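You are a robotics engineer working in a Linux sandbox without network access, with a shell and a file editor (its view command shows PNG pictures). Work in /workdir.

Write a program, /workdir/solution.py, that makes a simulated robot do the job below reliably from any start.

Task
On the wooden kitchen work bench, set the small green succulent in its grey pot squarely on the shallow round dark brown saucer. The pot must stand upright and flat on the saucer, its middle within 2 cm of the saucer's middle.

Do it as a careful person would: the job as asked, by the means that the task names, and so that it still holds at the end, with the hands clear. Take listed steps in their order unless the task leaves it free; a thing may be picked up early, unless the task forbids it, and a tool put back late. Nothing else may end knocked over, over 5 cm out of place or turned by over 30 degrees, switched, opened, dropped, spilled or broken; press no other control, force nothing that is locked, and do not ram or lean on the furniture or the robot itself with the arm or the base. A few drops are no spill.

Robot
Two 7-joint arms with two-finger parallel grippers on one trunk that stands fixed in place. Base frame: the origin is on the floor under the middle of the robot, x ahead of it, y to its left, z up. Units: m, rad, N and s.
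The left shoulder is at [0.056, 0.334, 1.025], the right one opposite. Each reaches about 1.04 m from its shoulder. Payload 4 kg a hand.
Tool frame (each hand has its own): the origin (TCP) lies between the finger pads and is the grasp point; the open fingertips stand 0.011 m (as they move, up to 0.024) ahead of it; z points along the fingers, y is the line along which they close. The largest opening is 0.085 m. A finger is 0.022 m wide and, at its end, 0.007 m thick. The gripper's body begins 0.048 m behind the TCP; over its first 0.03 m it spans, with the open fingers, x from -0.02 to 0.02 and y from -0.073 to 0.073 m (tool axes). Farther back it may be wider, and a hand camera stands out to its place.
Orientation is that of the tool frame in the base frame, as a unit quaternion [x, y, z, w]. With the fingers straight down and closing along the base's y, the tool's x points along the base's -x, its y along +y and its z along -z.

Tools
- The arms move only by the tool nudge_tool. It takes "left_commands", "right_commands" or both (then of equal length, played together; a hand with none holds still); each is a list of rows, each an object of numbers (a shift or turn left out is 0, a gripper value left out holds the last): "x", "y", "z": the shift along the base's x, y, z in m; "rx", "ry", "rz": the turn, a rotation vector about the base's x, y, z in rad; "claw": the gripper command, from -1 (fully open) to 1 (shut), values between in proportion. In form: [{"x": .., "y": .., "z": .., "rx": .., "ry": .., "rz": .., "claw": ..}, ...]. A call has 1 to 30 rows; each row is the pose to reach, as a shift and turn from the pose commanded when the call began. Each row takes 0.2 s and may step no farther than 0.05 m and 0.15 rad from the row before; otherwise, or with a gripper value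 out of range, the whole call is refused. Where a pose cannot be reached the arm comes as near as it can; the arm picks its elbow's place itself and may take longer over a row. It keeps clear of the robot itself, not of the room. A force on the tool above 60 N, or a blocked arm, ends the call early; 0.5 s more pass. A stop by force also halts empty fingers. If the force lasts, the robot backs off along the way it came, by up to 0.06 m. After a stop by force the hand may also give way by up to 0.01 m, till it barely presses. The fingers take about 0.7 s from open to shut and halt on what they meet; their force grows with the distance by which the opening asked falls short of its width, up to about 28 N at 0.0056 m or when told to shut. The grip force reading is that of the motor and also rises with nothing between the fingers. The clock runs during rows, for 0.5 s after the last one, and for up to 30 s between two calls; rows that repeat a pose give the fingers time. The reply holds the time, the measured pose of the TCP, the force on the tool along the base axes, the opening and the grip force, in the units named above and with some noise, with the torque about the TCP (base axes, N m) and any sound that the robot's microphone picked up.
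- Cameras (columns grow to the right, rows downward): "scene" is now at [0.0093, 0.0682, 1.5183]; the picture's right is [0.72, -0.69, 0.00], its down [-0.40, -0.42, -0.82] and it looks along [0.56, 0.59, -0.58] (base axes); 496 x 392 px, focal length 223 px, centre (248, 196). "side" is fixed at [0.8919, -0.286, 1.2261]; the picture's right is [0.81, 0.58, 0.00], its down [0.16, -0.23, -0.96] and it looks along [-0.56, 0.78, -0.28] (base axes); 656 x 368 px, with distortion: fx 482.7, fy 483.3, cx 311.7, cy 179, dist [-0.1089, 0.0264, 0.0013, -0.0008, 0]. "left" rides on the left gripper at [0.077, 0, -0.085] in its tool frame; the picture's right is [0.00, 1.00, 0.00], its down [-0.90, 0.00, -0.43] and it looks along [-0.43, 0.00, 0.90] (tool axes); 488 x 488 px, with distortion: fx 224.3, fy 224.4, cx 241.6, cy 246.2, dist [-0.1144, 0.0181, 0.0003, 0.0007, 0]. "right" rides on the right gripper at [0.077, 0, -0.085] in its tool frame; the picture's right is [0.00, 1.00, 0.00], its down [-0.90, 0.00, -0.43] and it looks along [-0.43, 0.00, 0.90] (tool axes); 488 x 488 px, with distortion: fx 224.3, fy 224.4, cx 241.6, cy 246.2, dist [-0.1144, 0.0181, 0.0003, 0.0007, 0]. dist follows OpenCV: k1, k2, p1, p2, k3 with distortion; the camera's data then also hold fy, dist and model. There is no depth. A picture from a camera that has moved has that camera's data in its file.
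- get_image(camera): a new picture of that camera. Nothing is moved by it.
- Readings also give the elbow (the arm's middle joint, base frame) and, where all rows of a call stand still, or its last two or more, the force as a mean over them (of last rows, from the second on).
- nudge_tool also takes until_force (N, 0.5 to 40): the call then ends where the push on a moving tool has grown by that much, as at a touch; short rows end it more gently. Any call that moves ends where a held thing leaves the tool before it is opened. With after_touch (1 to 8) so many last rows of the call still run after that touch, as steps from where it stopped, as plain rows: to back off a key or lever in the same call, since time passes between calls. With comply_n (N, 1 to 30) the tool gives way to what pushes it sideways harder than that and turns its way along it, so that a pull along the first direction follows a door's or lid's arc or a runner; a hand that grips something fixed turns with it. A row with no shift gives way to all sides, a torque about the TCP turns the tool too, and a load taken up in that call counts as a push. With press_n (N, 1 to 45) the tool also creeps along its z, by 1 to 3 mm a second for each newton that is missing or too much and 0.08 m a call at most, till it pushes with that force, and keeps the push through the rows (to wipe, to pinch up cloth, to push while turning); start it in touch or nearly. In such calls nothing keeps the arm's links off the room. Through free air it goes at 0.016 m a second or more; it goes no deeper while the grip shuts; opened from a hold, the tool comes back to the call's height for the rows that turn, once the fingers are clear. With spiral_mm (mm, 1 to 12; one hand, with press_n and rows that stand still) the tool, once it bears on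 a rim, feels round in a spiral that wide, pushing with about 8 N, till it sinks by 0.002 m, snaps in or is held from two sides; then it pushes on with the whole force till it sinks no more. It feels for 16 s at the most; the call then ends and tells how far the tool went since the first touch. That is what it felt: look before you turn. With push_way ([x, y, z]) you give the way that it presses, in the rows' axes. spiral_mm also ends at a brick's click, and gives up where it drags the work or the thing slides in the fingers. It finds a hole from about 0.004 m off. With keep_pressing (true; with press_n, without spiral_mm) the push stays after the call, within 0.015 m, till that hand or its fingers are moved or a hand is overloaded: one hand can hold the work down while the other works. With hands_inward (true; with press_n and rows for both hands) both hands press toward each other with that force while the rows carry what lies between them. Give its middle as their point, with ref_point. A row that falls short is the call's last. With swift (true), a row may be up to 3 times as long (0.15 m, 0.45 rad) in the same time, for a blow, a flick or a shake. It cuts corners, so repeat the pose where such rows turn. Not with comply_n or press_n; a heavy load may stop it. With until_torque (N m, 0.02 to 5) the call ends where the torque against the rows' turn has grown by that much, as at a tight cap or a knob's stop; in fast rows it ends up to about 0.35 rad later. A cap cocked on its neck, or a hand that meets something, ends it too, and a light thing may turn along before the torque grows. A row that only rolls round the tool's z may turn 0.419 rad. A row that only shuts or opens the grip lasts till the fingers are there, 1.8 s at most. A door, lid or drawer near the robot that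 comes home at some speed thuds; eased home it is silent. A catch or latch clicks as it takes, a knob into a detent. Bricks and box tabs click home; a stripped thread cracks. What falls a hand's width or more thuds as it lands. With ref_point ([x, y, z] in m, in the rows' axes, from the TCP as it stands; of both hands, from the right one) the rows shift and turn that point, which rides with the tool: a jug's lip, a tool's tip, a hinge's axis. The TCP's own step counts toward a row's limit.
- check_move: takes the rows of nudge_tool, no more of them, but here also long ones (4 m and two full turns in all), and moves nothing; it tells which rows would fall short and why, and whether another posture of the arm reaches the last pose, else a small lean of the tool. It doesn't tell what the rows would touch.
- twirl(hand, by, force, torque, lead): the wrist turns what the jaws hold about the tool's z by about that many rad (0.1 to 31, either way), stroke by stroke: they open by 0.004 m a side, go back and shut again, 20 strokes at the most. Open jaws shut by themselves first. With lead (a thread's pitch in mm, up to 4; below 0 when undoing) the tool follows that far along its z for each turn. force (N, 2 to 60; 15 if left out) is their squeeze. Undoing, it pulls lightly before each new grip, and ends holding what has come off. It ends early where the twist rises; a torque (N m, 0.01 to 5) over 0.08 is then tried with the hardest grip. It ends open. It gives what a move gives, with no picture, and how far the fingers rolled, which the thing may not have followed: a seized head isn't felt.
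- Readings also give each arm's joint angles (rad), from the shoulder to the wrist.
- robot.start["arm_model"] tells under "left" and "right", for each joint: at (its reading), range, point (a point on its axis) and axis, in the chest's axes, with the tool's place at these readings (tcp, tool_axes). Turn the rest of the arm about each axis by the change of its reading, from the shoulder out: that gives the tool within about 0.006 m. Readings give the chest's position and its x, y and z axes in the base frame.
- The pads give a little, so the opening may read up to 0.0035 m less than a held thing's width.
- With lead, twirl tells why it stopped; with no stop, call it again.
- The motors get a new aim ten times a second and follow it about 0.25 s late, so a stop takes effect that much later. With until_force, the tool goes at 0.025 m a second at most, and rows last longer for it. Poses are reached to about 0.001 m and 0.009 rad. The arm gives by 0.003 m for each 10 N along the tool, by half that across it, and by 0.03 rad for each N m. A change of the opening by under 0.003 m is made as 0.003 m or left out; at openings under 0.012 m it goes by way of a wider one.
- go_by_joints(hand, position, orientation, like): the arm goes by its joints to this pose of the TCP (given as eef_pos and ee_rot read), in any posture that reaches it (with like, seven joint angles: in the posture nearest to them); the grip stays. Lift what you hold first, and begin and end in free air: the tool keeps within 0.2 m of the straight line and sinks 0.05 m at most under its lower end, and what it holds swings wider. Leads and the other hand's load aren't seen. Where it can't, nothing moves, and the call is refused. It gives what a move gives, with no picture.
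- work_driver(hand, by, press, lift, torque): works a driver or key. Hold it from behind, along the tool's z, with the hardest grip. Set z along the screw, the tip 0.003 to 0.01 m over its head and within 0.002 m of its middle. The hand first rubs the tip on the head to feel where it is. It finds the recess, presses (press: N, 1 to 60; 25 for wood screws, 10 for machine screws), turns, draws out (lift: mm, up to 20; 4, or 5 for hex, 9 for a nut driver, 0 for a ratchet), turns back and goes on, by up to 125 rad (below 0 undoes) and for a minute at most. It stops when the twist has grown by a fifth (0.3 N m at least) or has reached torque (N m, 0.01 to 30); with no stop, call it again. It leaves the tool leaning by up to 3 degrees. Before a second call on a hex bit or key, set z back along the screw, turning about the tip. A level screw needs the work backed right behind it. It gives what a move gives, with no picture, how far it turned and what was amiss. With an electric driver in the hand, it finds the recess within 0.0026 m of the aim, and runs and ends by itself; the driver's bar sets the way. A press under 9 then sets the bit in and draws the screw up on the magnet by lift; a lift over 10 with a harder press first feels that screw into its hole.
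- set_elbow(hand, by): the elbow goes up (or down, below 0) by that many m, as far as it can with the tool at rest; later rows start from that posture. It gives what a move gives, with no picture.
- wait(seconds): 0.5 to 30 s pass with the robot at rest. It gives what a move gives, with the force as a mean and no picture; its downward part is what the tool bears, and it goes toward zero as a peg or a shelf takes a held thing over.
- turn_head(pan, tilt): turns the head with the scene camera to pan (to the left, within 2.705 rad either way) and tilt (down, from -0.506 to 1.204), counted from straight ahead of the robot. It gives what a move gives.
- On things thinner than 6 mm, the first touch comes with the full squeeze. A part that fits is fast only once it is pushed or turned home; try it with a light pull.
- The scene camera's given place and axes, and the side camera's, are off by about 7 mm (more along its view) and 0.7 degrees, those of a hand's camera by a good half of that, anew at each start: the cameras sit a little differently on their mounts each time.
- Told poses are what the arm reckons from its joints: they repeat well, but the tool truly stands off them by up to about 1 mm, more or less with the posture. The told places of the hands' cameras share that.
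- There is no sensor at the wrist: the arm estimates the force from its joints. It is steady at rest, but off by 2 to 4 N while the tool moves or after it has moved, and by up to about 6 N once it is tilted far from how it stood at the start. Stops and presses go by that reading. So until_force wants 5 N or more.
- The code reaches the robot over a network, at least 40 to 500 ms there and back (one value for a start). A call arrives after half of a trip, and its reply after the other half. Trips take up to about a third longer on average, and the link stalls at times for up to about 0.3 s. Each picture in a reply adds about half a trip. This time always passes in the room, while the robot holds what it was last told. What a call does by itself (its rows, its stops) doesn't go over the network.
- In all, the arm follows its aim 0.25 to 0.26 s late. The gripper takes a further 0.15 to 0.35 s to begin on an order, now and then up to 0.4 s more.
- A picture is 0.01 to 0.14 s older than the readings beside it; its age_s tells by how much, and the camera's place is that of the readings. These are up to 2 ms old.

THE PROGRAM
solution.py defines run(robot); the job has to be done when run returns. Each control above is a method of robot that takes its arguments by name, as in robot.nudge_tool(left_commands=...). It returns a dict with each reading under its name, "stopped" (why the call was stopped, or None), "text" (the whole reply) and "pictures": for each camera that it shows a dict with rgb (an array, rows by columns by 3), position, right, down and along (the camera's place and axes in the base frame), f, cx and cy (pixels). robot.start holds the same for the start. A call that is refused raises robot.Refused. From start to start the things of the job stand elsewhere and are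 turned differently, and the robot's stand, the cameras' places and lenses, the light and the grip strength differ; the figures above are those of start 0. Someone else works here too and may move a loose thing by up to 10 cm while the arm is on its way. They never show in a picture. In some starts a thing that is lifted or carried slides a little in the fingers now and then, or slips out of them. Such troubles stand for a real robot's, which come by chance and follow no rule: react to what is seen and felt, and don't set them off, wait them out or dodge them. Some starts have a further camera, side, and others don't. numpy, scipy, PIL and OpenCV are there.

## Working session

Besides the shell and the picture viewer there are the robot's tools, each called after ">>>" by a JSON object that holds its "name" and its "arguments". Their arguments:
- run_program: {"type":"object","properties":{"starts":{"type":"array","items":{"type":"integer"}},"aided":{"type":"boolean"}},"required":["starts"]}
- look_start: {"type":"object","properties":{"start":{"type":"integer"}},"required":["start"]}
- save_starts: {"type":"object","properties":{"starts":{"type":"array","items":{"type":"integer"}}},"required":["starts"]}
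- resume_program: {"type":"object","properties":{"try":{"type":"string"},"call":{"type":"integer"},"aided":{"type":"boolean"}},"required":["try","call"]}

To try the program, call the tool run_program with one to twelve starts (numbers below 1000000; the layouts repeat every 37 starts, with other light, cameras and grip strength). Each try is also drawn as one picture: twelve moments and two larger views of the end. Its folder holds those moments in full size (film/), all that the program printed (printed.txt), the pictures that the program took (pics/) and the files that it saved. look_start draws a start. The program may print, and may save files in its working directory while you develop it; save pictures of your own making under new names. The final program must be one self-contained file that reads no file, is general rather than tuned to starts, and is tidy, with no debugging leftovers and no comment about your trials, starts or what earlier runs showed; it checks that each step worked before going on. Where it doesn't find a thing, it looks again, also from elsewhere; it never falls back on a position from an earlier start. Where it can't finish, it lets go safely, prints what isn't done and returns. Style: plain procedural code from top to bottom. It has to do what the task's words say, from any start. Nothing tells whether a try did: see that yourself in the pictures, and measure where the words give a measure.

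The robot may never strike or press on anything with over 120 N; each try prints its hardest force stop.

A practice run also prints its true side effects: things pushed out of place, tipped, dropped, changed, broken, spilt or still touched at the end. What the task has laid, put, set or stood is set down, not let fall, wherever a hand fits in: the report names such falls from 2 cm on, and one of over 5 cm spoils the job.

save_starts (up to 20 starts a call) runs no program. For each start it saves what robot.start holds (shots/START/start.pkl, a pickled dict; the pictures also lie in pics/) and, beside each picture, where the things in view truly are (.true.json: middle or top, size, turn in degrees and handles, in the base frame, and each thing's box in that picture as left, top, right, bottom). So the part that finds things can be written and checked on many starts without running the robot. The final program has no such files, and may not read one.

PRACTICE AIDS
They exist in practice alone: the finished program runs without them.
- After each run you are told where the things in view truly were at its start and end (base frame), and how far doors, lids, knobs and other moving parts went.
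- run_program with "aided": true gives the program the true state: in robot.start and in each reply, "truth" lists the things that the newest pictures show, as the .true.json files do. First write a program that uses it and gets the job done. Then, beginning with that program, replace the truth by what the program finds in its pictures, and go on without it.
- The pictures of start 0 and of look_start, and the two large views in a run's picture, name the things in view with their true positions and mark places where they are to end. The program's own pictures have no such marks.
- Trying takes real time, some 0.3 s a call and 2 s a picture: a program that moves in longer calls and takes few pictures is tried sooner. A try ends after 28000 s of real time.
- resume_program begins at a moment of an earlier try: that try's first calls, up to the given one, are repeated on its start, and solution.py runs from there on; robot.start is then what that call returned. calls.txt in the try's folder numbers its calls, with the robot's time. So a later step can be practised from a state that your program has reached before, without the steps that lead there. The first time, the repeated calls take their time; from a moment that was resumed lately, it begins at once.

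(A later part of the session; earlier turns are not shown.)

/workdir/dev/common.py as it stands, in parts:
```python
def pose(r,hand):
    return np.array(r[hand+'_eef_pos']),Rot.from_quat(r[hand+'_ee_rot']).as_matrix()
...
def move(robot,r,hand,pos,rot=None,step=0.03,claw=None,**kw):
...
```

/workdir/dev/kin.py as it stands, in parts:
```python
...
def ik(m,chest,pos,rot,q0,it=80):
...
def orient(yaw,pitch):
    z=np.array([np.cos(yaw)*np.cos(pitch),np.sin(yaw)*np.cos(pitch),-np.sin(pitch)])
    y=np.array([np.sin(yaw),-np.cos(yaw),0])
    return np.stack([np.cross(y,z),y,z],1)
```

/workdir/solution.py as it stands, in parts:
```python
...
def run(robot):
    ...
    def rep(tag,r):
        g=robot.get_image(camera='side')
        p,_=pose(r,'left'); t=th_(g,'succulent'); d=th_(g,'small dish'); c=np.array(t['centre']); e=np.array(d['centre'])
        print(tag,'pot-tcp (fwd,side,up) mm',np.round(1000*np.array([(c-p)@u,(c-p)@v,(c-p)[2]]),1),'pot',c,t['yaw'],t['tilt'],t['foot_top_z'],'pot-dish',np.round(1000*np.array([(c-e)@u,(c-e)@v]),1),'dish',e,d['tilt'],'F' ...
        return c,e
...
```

```bash
cd /workdir; cat runs/004*/printed.txt | sed 's/pot-tcp (fwd,side,up) mm//' | cut -c1-220
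```

```text
start  [ 1.201e+02 -1.000e-01  1.190e+01] pot [0.797 0.046 0.902] -36.0 0 [0.85, 0.955] pot-dish [ 64.6 264.4] dish [ 0.641 -0.177  0.86 ] 0 F [4.0, -2.2, -1.5] gap 0.0853 z 0.8901 None
--- side 0.0015 h 0.035  [59.6 -1.7 17.2] pot [0.797 0.046 0.902] -36.0 0 [0.85, 0.955] pot-dish [ 64.6 264.4] dish [ 0.641 -0.177  0.86 ] 0 F [3.8, 0.3, -2.3] gap 0.0853 z 0.8848 None
in  [ 7.4 -1.  16.4] pot [0.797 0.046 0.902] -36.0 0 [0.85, 0.955] pot-dish [ 64.6 264.4] dish [ 0.641 -0.177  0.86 ] 0 F [3.4, 0.6, -2.6] gap 0.0853 z 0.8856 None
shut  [ 8.1 -0.3 16. ] pot [0.798 0.046 0.902] -35.0 0 [0.85, 0.955] pot-dish [ 65.6 264.7] dish [ 0.641 -0.177  0.86 ] 0 F [4.0, 0.9, -2.8] gap 0.0832 z 0.886 None
out  [63.6 -0.  16.2] pot [0.798 0.046 0.902] -35.0 0 [0.85, 0.955] pot-dish [ 65.6 264.7] dish [ 0.641 -0.177  0.86 ] 0 F [4.3, 0.1, -1.2] gap 0.0853 z 0.8858 None
--- side -0.003 h 0.035  [60.2  1.8 17.6] pot [0.798 0.046 0.902] -35.0 0 [0.85, 0.955] pot-dish [ 65.6 264.7] dish [ 0.641 -0.177  0.86 ] 0 F [2.5, -1.0, -2.4] gap 0.0853 z 0.8844 None
in  [ 9.3  1.6 16.4] pot [0.8   0.043 0.902] -41.0 0 [0.85, 0.955] pot-dish [ 68.5 262.7] dish [ 0.641 -0.177  0.86 ] 0 F [3.8, -0.1, -2.2] gap 0.0853 z 0.8856 None
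shut  [10.4  0.4 15.9] pot [0.801 0.042 0.902] -42.0 0 [0.85, 0.955] pot-dish [ 69.8 262.1] dish [ 0.641 -0.177  0.86 ] 0 F [3.6, 0.1, 0.1] gap 0.082 z 0.8861 None
out  [65.8  1.1 16.6] pot [0.801 0.042 0.902] -42.0 0 [0.85, 0.955] pot-dish [ 69.8 262.1] dish [ 0.641 -0.177  0.86 ] 0 F [3.4, -0.2, -2.5] gap 0.0853 z 0.8854 None
--- side 0.005 h 0.035  [60.2 -5.3 17.5] pot [0.801 0.042 0.902] -42.0 0 [0.85, 0.955] pot-dish [ 69.8 262.1] dish [ 0.641 -0.177  0.86 ] 0 F [4.3, -0.2, -0.4] gap 0.0853 z 0.8845 None
in  [11.7 -1.4 16.7] pot [0.807 0.043 0.902] -32.0 0 [0.85, 0.955] pot-dish [ 75.  265.2] dish [ 0.641 -0.177  0.86 ] 0 F [2.3, -1.6, -0.1] gap 0.0853 z 0.8853 None
shut  [12.3 -0.2 15.9] pot [0.808 0.044 0.902] -31.0 0 [0.85, 0.955] pot-dish [ 75.6 266.5] dish [ 0.641 -0.177  0.86 ] 0 F [3.6, 0.5, 0.0] gap 0.0828 z 0.8861 None
out  [67.1 -0.9 15.7] pot [0.808 0.044 0.902] -31.0 0 [0.85, 0.955] pot-dish [ 75.6 266.5] dish [ 0.641 -0.177  0.86 ] 0 F [2.2, -0.6, -2.4] gap 0.0853 z 0.8863 None
--- side -0.008 h 0.035  [60.2  8.2 17.3] pot [0.808 0.044 0.902] -31.0 0 [0.85, 0.955] pot-dish [ 75.6 266.5] dish [ 0.641 -0.177  0.86 ] 0 F [2.6, -0.7, -1.3] gap 0.0853 z 0.8847 None
in  [17.   2.1 17.2] pot [0.815 0.035 0.902] -44.0 0 [0.85, 0.955] pot-dish [ 85.4 260.6] dish [ 0.641 -0.177  0.86 ] 0 F [4.1, -0.8, -3.2] gap 0.0853 z 0.8848 None
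shut  [17.6 -0.  17.2] pot [0.815 0.033 0.902] -45.0 0 [0.85, 0.955] pot-dish [ 86.1 258.8] dish [ 0.641 -0.177  0.86 ] 0 F [4.0, -0.4, -3.4] gap 0.0812 z 0.8848 None
out  [73.   0.2 17.8] pot [0.815 0.033 0.902] -45.0 0 [0.85, 0.955] pot-dish [ 86.1 258.8] dish [ 0.641 -0.177  0.86 ] 0 F [2.3, -1.3, -1.6] gap 0.0853 z 0.8842 None
--- side 0.003 h 0.028  [59.3 -3.1 24. ] pot [0.815 0.033 0.902] -45.0 0 [0.85, 0.955] pot-dish [ 86.1 258.8] dish [ 0.641 -0.177  0.86 ] 0 F [2.0, -0.2, -1.7] gap 0.0853 z 0.878 None
in  [ 7.4 -2.4 23.9] pot [0.815 0.033 0.902] -45.0 0 [0.85, 0.955] pot-dish [ 86.1 258.8] dish [ 0.641 -0.177  0.86 ] 0 F [4.7, -2.3, -0.5] gap 0.0853 z 0.8781 None
shut  [ 8.2 -0.1 23.6] pot [0.817 0.035 0.902] -44.0 0 [0.85, 0.955] pot-dish [ 87.2 261.4] dish [ 0.641 -0.177  0.86 ] 0 F [4.3, -1.3, -0.3] gap 0.0808 z 0.8784 None
out  [63.8  0.  23.7] pot [0.817 0.035 0.902] -44.0 0 [0.85, 0.955] pot-dish [ 87.2 261.4] dish [ 0.641 -0.177  0.86 ] 0 F [5.3, -2.7, -2.8] gap 0.0853 z 0.8783 None
--- side 0 h 0.035  [59.9  0.3 17. ] pot [0.817 0.035 0.902] -44.0 0 [0.85, 0.955] pot-dish [ 87.2 261.4] dish [ 0.641 -0.177  0.86 ] 0 F [4.1, -1.4, -2.8] gap 0.0853 z 0.885 None
in  [ 7.   0.5 17.5] pot [0.817 0.035 0.902] -44.0 0 [0.85, 0.955] pot-dish [ 87.2 261.4] dish [ 0.641 -0.177  0.86 ] 0 F [3.7, -0.2, -3.5] gap 0.0853 z 0.8845 None
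shut  [ 6.7 -0.4 16.8] pot [0.817 0.035 0.902] -44.0 0 [0.85, 0.955] pot-dish [ 87.2 261.4] dish [ 0.641 -0.177  0.86 ] 0 F [3.0, -1.1, -2.2] gap 0.0816 z 0.8852 None
lift  [ 6.8 -0.4 16.9] pot [0.817 0.034 0.932] -44.0 0 [0.879, 0.985] pot-dish [ 87.6 260.4] dish [ 0.641 -0.177  0.86 ] 0 F [3.6, -0.7, -6.6] gap 0.0816 z 0.9151 None
--- above 0.002 0  [ 5.6 -0.  12.8] pot [ 0.641 -0.177  0.927] -67.0 3 [0.872, 0.982] pot-dish [0. 0.] dish [ 0.641 -0.177  0.86 ] 0 F [1.7, 0.9, -4.5] gap 0.0812 z 0.9142 None
down  [ 6.3  0.4 12.6] pot [ 0.642 -0.177  0.91 ] -67.0 3 [0.855, 0.965] pot-dish [0.8 0.7] dish [ 0.641 -0.177  0.86 ] 0 F [1.4, 2.4, -1.2] gap 0.0812 z 0.8974 stopped in row 12 (left hand): the force on the tool change
open  [ 4.6 -0.5 10. ] pot [ 0.641 -0.177  0.908] -66.0 0 [0.855, 0.961] pot-dish [0. 0.] dish [ 0.641 -0.177  0.86 ] 0 F [2.6, 1.4, -0.4] gap 0.0853 z 0.898 None
out  [59.8 -0.1 10.2] pot [ 0.641 -0.177  0.908] -66.0 0 [0.855, 0.961] pot-dish [0. 0.] dish [ 0.641 -0.177  0.86 ] 0 F [3.1, 0.0, 0.1] gap 0.0853 z 0.8978 None
lift  [ 7.5  0.1 17. ] pot [ 0.642 -0.178  0.932] -66.0 0 [0.879, 0.985] pot-dish [ 1.4 -0.1] dish [ 0.641 -0.177  0.86 ] 0 F [2.2, -0.5, -4.4] gap 0.0812 z 0.915 None
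--- above 0 0.003  [ 7.5  0.8 17.1] pot [ 0.643 -0.174  0.932] -67.0 0 [0.879, 0.985] pot-dish [-0.5  3.6] dish [ 0.641 -0.177  0.86 ] 0 F [3.4, -1.2, -6.0] gap 0.0812 z 0.9149 None
down  [ 8.1 -0.1 17.2] pot [ 0.643 -0.175  0.908] -66.0 0 [0.855, 0.961] pot-dish [0. 0.] dish [ 0.643 -0.175  0.86 ] 0 F [3.9, -0.6, -2.0] gap 0.0812 z 0.8908 stopped in row 14 (left hand): the force on the tool changed
open  [ 8.1 -0.2 17.2] pot [ 0.643 -0.175  0.908] -66.0 0 [0.855, 0.961] pot-dish [0. 0.] dish [ 0.643 -0.175  0.86 ] 0 F [3.8, 0.0, -1.5] gap 0.0853 z 0.8908 None
out  [62.6  0.4 17.3] pot [ 0.643 -0.175  0.908] -66.0 0 [0.855, 0.961] pot-dish [0. 0.] dish [ 0.643 -0.175  0.86 ] 0 F [4.1, -1.8, -1.5] gap 0.0853 z 0.8907 None
lift  [ 7.4 -0.1 15.9] pot [ 0.643 -0.175  0.93 ] -67.0 0 [0.878, 0.983] pot-dish [0.1 1.4] dish [ 0.642 -0.176  0.86 ] 0 F [2.3, 0.7, -4.9] gap 0.0812 z 0.9141 None
--- above -0.004 0  [ 6.9 -0.3 16.3] pot [ 0.638 -0.174  0.932] -66.0 0 [0.879, 0.985] pot-dish [-4.3 -1.1] dish [ 0.642 -0.176  0.86 ] 0 F [3.1, -0.5, -5.0] gap 0.0812 z 0.9157 None
down  [ 7.4 -0.1 16.2] pot [ 0.639 -0.174  0.911] -66.0 0 [0.859, 0.964] pot-dish [-2.2 -0.6] dish [ 0.641 -0.175  0.86 ] 0 F [5.4, 1.7, -1.5] gap 0.0812 z 0.8948 stopped in row 14 (left hand): the force on the tool chan
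open  [10.3  1.6 12.5] pot [ 0.642 -0.174  0.908] -66.0 1 [0.855, 0.961] pot-dish [-0.7  0.8] dish [ 0.642 -0.175  0.86 ] 0 F [5.7, 0.8, -0.8] gap 0.0853 z 0.8955 None
out  [65.5  1.8 12.9] pot [ 0.642 -0.174  0.908] -66.0 1 [0.855, 0.961] pot-dish [-0.7  0.8] dish [ 0.642 -0.175  0.86 ] 0 F [1.8, -2.3, -1.2] gap 0.0853 z 0.8951 None
lift  [ 7.5  0.6 16.6] pot [ 0.643 -0.175  0.932] -66.0 1 [0.878, 0.985] pot-dish [0.8 0.7] dish [ 0.642 -0.175  0.86 ] 0 F [4.1, -1.9, -5.8] gap 0.0812 z 0.9154 None
--- above 0 -0.006  [ 7.5  0.3 16.6] pot [ 0.638 -0.179  0.931] -66.0 1 [0.878, 0.985] pot-dish [-0.4 -5.6] dish [ 0.642 -0.175  0.86 ] 0 F [2.9, -0.6, -6.5] gap 0.0812 z 0.9144 None
down  [ 7.7 -0.7 16.8] pot [ 0.638 -0.179  0.912] -66.0 1 [0.858, 0.965] pot-dish [-0.3 -4.2] dish [ 0.641 -0.176  0.86 ] 0 F [2.8, 0.3, -3.8] gap 0.0812 z 0.8952 stopped in row 14 (left hand): the force on the tool chan
open  [ 7.   2.6 14.5] pot [ 0.64  -0.176  0.91 ] -65.0 4 [0.854, 0.966] pot-dish [-0.8 -0.7] dish [ 0.641 -0.176  0.86 ] 0 F [3.6, 1.0, -3.6] gap 0.0853 z 0.8955 None
out  [59.5  0.9 13.2] pot [ 0.637 -0.176  0.908] -54.0 0 [0.855, 0.961] pot-dish [0.8 0.7] dish [ 0.636 -0.176  0.86 ] 0 F [3.8, 1.2, -0.2] gap 0.0853 z 0.8948 None
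lift  [ 6.3 -0.4 17.3] pot [ 0.637 -0.176  0.932] -54.0 0 [0.879, 0.985] pot-dish [0.8 0.7] dish [ 0.636 -0.176  0.86 ] 0 F [4.3, -0.2, -5.7] gap 0.0832 z 0.9147 None
--- above 0.008 0  [ 6.2 -1.1 16.2] pot [ 0.641 -0.182  0.932] -54.0 0 [0.879, 0.985] pot-dish [ 7.7 -1.2] dish [ 0.636 -0.176  0.86 ] 0 F [4.8, 0.5, -5.2] gap 0.0832 z 0.9158 None
down  [ 6.5  0.6 17.6] pot [ 0.642 -0.181  0.913] -54.0 1 [0.86, 0.966] pot-dish [6.4 0.3] dish [ 0.637 -0.177  0.862] 5 F [2.8, 0.2, -1.0] gap 0.0832 z 0.8954 stopped in row 14 (left hand): the force on the tool changed
open  [-0.9  0.6 13.4] pot [ 0.636 -0.176  0.909] -54.0 4 [0.854, 0.965] pot-dish [-0.8 -0.7] dish [ 0.637 -0.176  0.86 ] 0 F [3.5, 0.4, -1.8] gap 0.0853 z 0.8956 None
out  [53.5  0.6 13.3] pot [ 0.636 -0.176  0.909] -54.0 4 [0.854, 0.965] pot-dish [-0.8 -0.7] dish [ 0.637 -0.176  0.86 ] 0 F [3.7, -0.1, -2.0] gap 0.0853 z 0.8957 None
lift  [ 7.6 -0.  -9.8] pot [ 0.637 -0.177  0.908] -54.0 1 [0.855, 0.961] pot-dish [0. 0.] dish [ 0.637 -0.177  0.86 ] 0 F [3.0, -0.5, 1.1] gap 0.0824 z 0.9178 None
--- above 0 0.012  [ 8.2 -0.7 -9.6] pot [ 0.642 -0.172  0.908] -55.0 1 [0.854, 0.961] pot-dish [0. 0.] dish [ 0.642 -0.172  0.86 ] 0 F [1.4, -3.6, 3.8] gap 0.0824 z 0.9176 None
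down  [ 8.9 -0.2 -9.6] pot [ 0.643 -0.172  0.908] -55.0 1 [0.855, 0.961] pot-dish [ 1.4 -0.1] dish [ 0.642 -0.171  0.86 ] 0 F [2.9, 0.3, 0.1] gap 0.0824 z 0.9176 stopped in row 4 (left hand): the force on the tool change
open  [ 8.8 -0.2 -9.9] pot [ 0.643 -0.172  0.908] -55.0 1 [0.855, 0.962] pot-dish [ 1.4 -0.1] dish [ 0.642 -0.171  0.86 ] 0 F [3.2, 0.4, -0.3] gap 0.0853 z 0.9179 None
out  [63.3 -0.4 -9.1] pot [ 0.643 -0.172  0.908] -55.0 1 [0.855, 0.962] pot-dish [ 1.4 -0.1] dish [ 0.642 -0.171  0.86 ] 0 F [2.2, 0.5, -3.1] gap 0.0853 z 0.9171 None
lift  [ 6.5  0.2 16.8] pot [ 0.643 -0.171  0.931] -55.0 1 [0.877, 0.984] pot-dish [0.8 0.7] dish [ 0.642 -0.171  0.86 ] 0 F [2.9, -0.4, -4.6] gap 0.0832 z 0.9142 None
--- above 0 0  [ 6.4 -0.  15.4] pot [ 0.642 -0.171  0.931] -55.0 1 [0.878, 0.985] pot-dish [0. 0.] dish [ 0.642 -0.171  0.86 ] 0 F [1.7, -0.1, -5.1] gap 0.0832 z 0.9156 None
down  [ 6.2 -0.1 15.9] pot [ 0.642 -0.171  0.908] -55.0 1 [0.855, 0.961] pot-dish [0. 0.] dish [ 0.642 -0.171  0.86 ] 0 F [3.0, 0.4, -2.9] gap 0.0832 z 0.8921 stopped in row 16 (left hand): the force on the tool changed 
open  [ 6.2 -0.1 15.9] pot [ 0.642 -0.171  0.908] -55.0 1 [0.855, 0.961] pot-dish [0. 0.] dish [ 0.642 -0.171  0.86 ] 0 F [2.8, -0.2, -2.8] gap 0.0853 z 0.8921 None
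out  [61.7  0.2 15.4] pot [ 0.642 -0.171  0.908] -55.0 1 [0.855, 0.961] pot-dish [0. 0.] dish [ 0.642 -0.171  0.86 ] 0 F [4.0, -1.0, -0.3] gap 0.0853 z 0.8926 None
```

```bash
cd /workdir; cat dev/kin.py dev/common.py > solution.py; cat >> solution.py <<'E'
import pickle
LOG=[]
TH=np.radians(22)
def th_(r,n):
    t=[t for t in r['truth'] if t['name']==n]; return t[0] if t else None
def rows_to(r,hand,poses):
    p,R=pose(r,hand)
    return [dict(zip(('x','y','z','rx','ry','rz'),map(float,np.r_[a-p,Rot.from_matrix(b@R.T).as_rotvec()]))) for a,b in poses]
def yaw_for(c):
    best=None
    rad=np.arctan2(c[1]-0.334,c[0]-0.056)
    for yaw in np.radians(np.arange(-90,91,3)):
        u=np.array([np.cos(yaw),np.sin(yaw)])
        d=[np.linalg.norm(c[:2]-L*u-[0.056,0.334]) for L in (0.294,0.35,0.42)]
        cost=abs(yaw-rad)+0.6*abs(yaw)+100*max(0,0.32-min(d))+100*max(0,max(d)-0.71)
        if best is None or cost<best[0]: best=(cost,yaw)
    return best[1]
def run(robot):
    S={'r':robot.start,'pot':None,'dish':None}
    r=robot.start; m=r['arm_model']['left']; ch=np.array(r['chest position'])
    def note(tag,r,cam='left'):
        S['r']=r
        g=robot.get_image(camera=cam) if cam else r
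        t=th_(g,'succulent'); d=th_(g,'small dish')
        if t: S['pot']=np.array(t['centre'])
        if d: S['dish']=np.array(d['centre'])
        p,R=pose(r,'left')
        print(f"{tag:8s} t={r['clock']:5.1f}",'pot',t and (t['centre'],t['yaw'],t['tilt'],t['foot_top_z'][0]),'rel',t and np.round(1000*R.T@(S['pot']-p),1),'dish',d and (d['centre'],d['tilt']),'F',r['left_ft_force'],'gap',r['left_finger_gap'],r['left_finger_force'],(r['stopped'] or '')[:70],'SHORT' if 'out of reach' in r['text'] else '')
        if cam: LOG.append(dict(tag=tag,pic=g['pictures'][cam],cam=cam,pot=t,dish=d,r={k:v for k,v in r.items() if k not in('pictures','truth')}))
    rows={}
    for hand,sg in (('left',1),('right',-1)):
        p,R=pose(r,hand); sh=np.array([0.056,0.334*sg]); d=p[:2]-sh; a0=np.arctan2(d[1],d[0]); r0=np.linalg.norm(d); a1=sg*np.radians(80)
        ps=[]
        for k in range(1,25):
            s=k/24; a=a0+s*(a1-a0); rr=r0+min(1,2*s)*(0.37-r0)
            ps.append((np.r_[sh+rr*np.array([np.cos(a),np.sin(a)]),p[2]+min(1,3*s)*(1.18-p[2])],Rot.from_rotvec([0,0,a-a0]).as_matrix()@R))
        rows[hand+'_commands']=rows_to(r,hand,ps)
    r=robot.nudge_tool(**rows); print(r['text'] if 'out of reach' in r['text'] else 'parked')
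    r=robot.turn_head(pan=0.2,tilt=0.75); note('survey',r,'scene')
    pot=S['pot']; yaw=yaw_for(pot); print('yaw',np.degrees(yaw),np.degrees(yaw_for(S['dish'])))
    def at(c,yaw,back,h): return np.r_[c[:2],0.85+h]-back*np.array([np.cos(yaw),np.sin(yaw),0])
    R=orient(yaw,TH); p=at(pot,yaw,0.12,0.24)
    w=p-0.31*R[:,2]; az=np.arctan2(w[1]-0.334,w[0]-0.056)
    q,e=ik(m,ch,p,R,[-az,0.3,0,2.0,0,-0.7,0]); print(q.round(2),e)
    r=robot.go_by_joints(hand='left',position=list(p),orientation=list(Rot.from_matrix(R).as_quat()),like=list(q)); note('lookout',r); print(r['left_joint angles'])
    for back,h in ((0.12,0.11),(0.065,0.035)):
        for _ in range(3):
            pot=S['pot']
            r=move(robot,r,'left',at(pot,yaw,back,h),R,step=0.015); note(f'app{h}',r)
            if np.linalg.norm(S['pot']-pot)<0.003: break
    pot=S['pot']
    r=move(robot,r,'left',at(pot,yaw,0.006,0.035),R,step=0.005,until_force=12); note('in',r); print(r['left_joint angles'])
    r=robot.nudge_tool(left_commands=[{'claw':1}]); note('shut',r)
    r=move(robot,r,'left',at(pot,yaw,0.006,0.035+0.028),R,step=0.007); note('lift',r)
    for rep in range(3):
        dish=S['dish']; y1=yaw_for(dish); a=S['pot']; y0=yaw; dist=np.linalg.norm((dish-a)[:2])
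        if dist<0.004: break
        legs=[0.0,1.0] if dist<0.15 else [0.0,1-0.125/dist,1.0]
        for s0,s1 in zip(legs,legs[1:]):
            n=int(min(30,max(4,(s1-s0)*dist/0.015,(s1-s0)*abs(y1-y0)/0.06)))
            ps=[]
            for k in range(1,n+1):
                s=s0+(s1-s0)*(0.5-0.5*np.cos(np.pi*k/n)); yaw=y0+s*(y1-y0)
                ps.append((at(a+s*(dish-a),yaw,0.006,0.063),orient(yaw,TH)))
            r=robot.nudge_tool(left_commands=rows_to(r,'left',ps)); note('hover' if s1==1 else 'carry',r)
            if np.linalg.norm(S['dish']-dish)>0.004: break
    print(r['left_joint angles'])
    R=orient(yaw,TH); u=np.array([np.cos(yaw),np.sin(yaw),0])
    p,_=pose(r,'left'); tgt=p+S['dish']-S['pot']; tgt[2]=p[2]
    r=move(robot,r,'left',tgt,R); note('hover2',r); note('hoverS',r,'scene')
    tgt[2]=0.882
    r=move(robot,r,'left',tgt,R,step=0.002,until_force=6); note('down',r)
    r=robot.nudge_tool(left_commands=[{'claw':-1}]); note('open',r,None)
    p,_=pose(r,'left')
    r=move(robot,r,'left',p-0.06*u,R,step=0.006); note('out',r)
    r=move(robot,r,'left',p-0.11*u+[0,0,0.06],R,step=0.02); note('out2',r)
    pickle.dump(LOG,open('log.pkl','wb'))
E
```

```text
(no output)
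```

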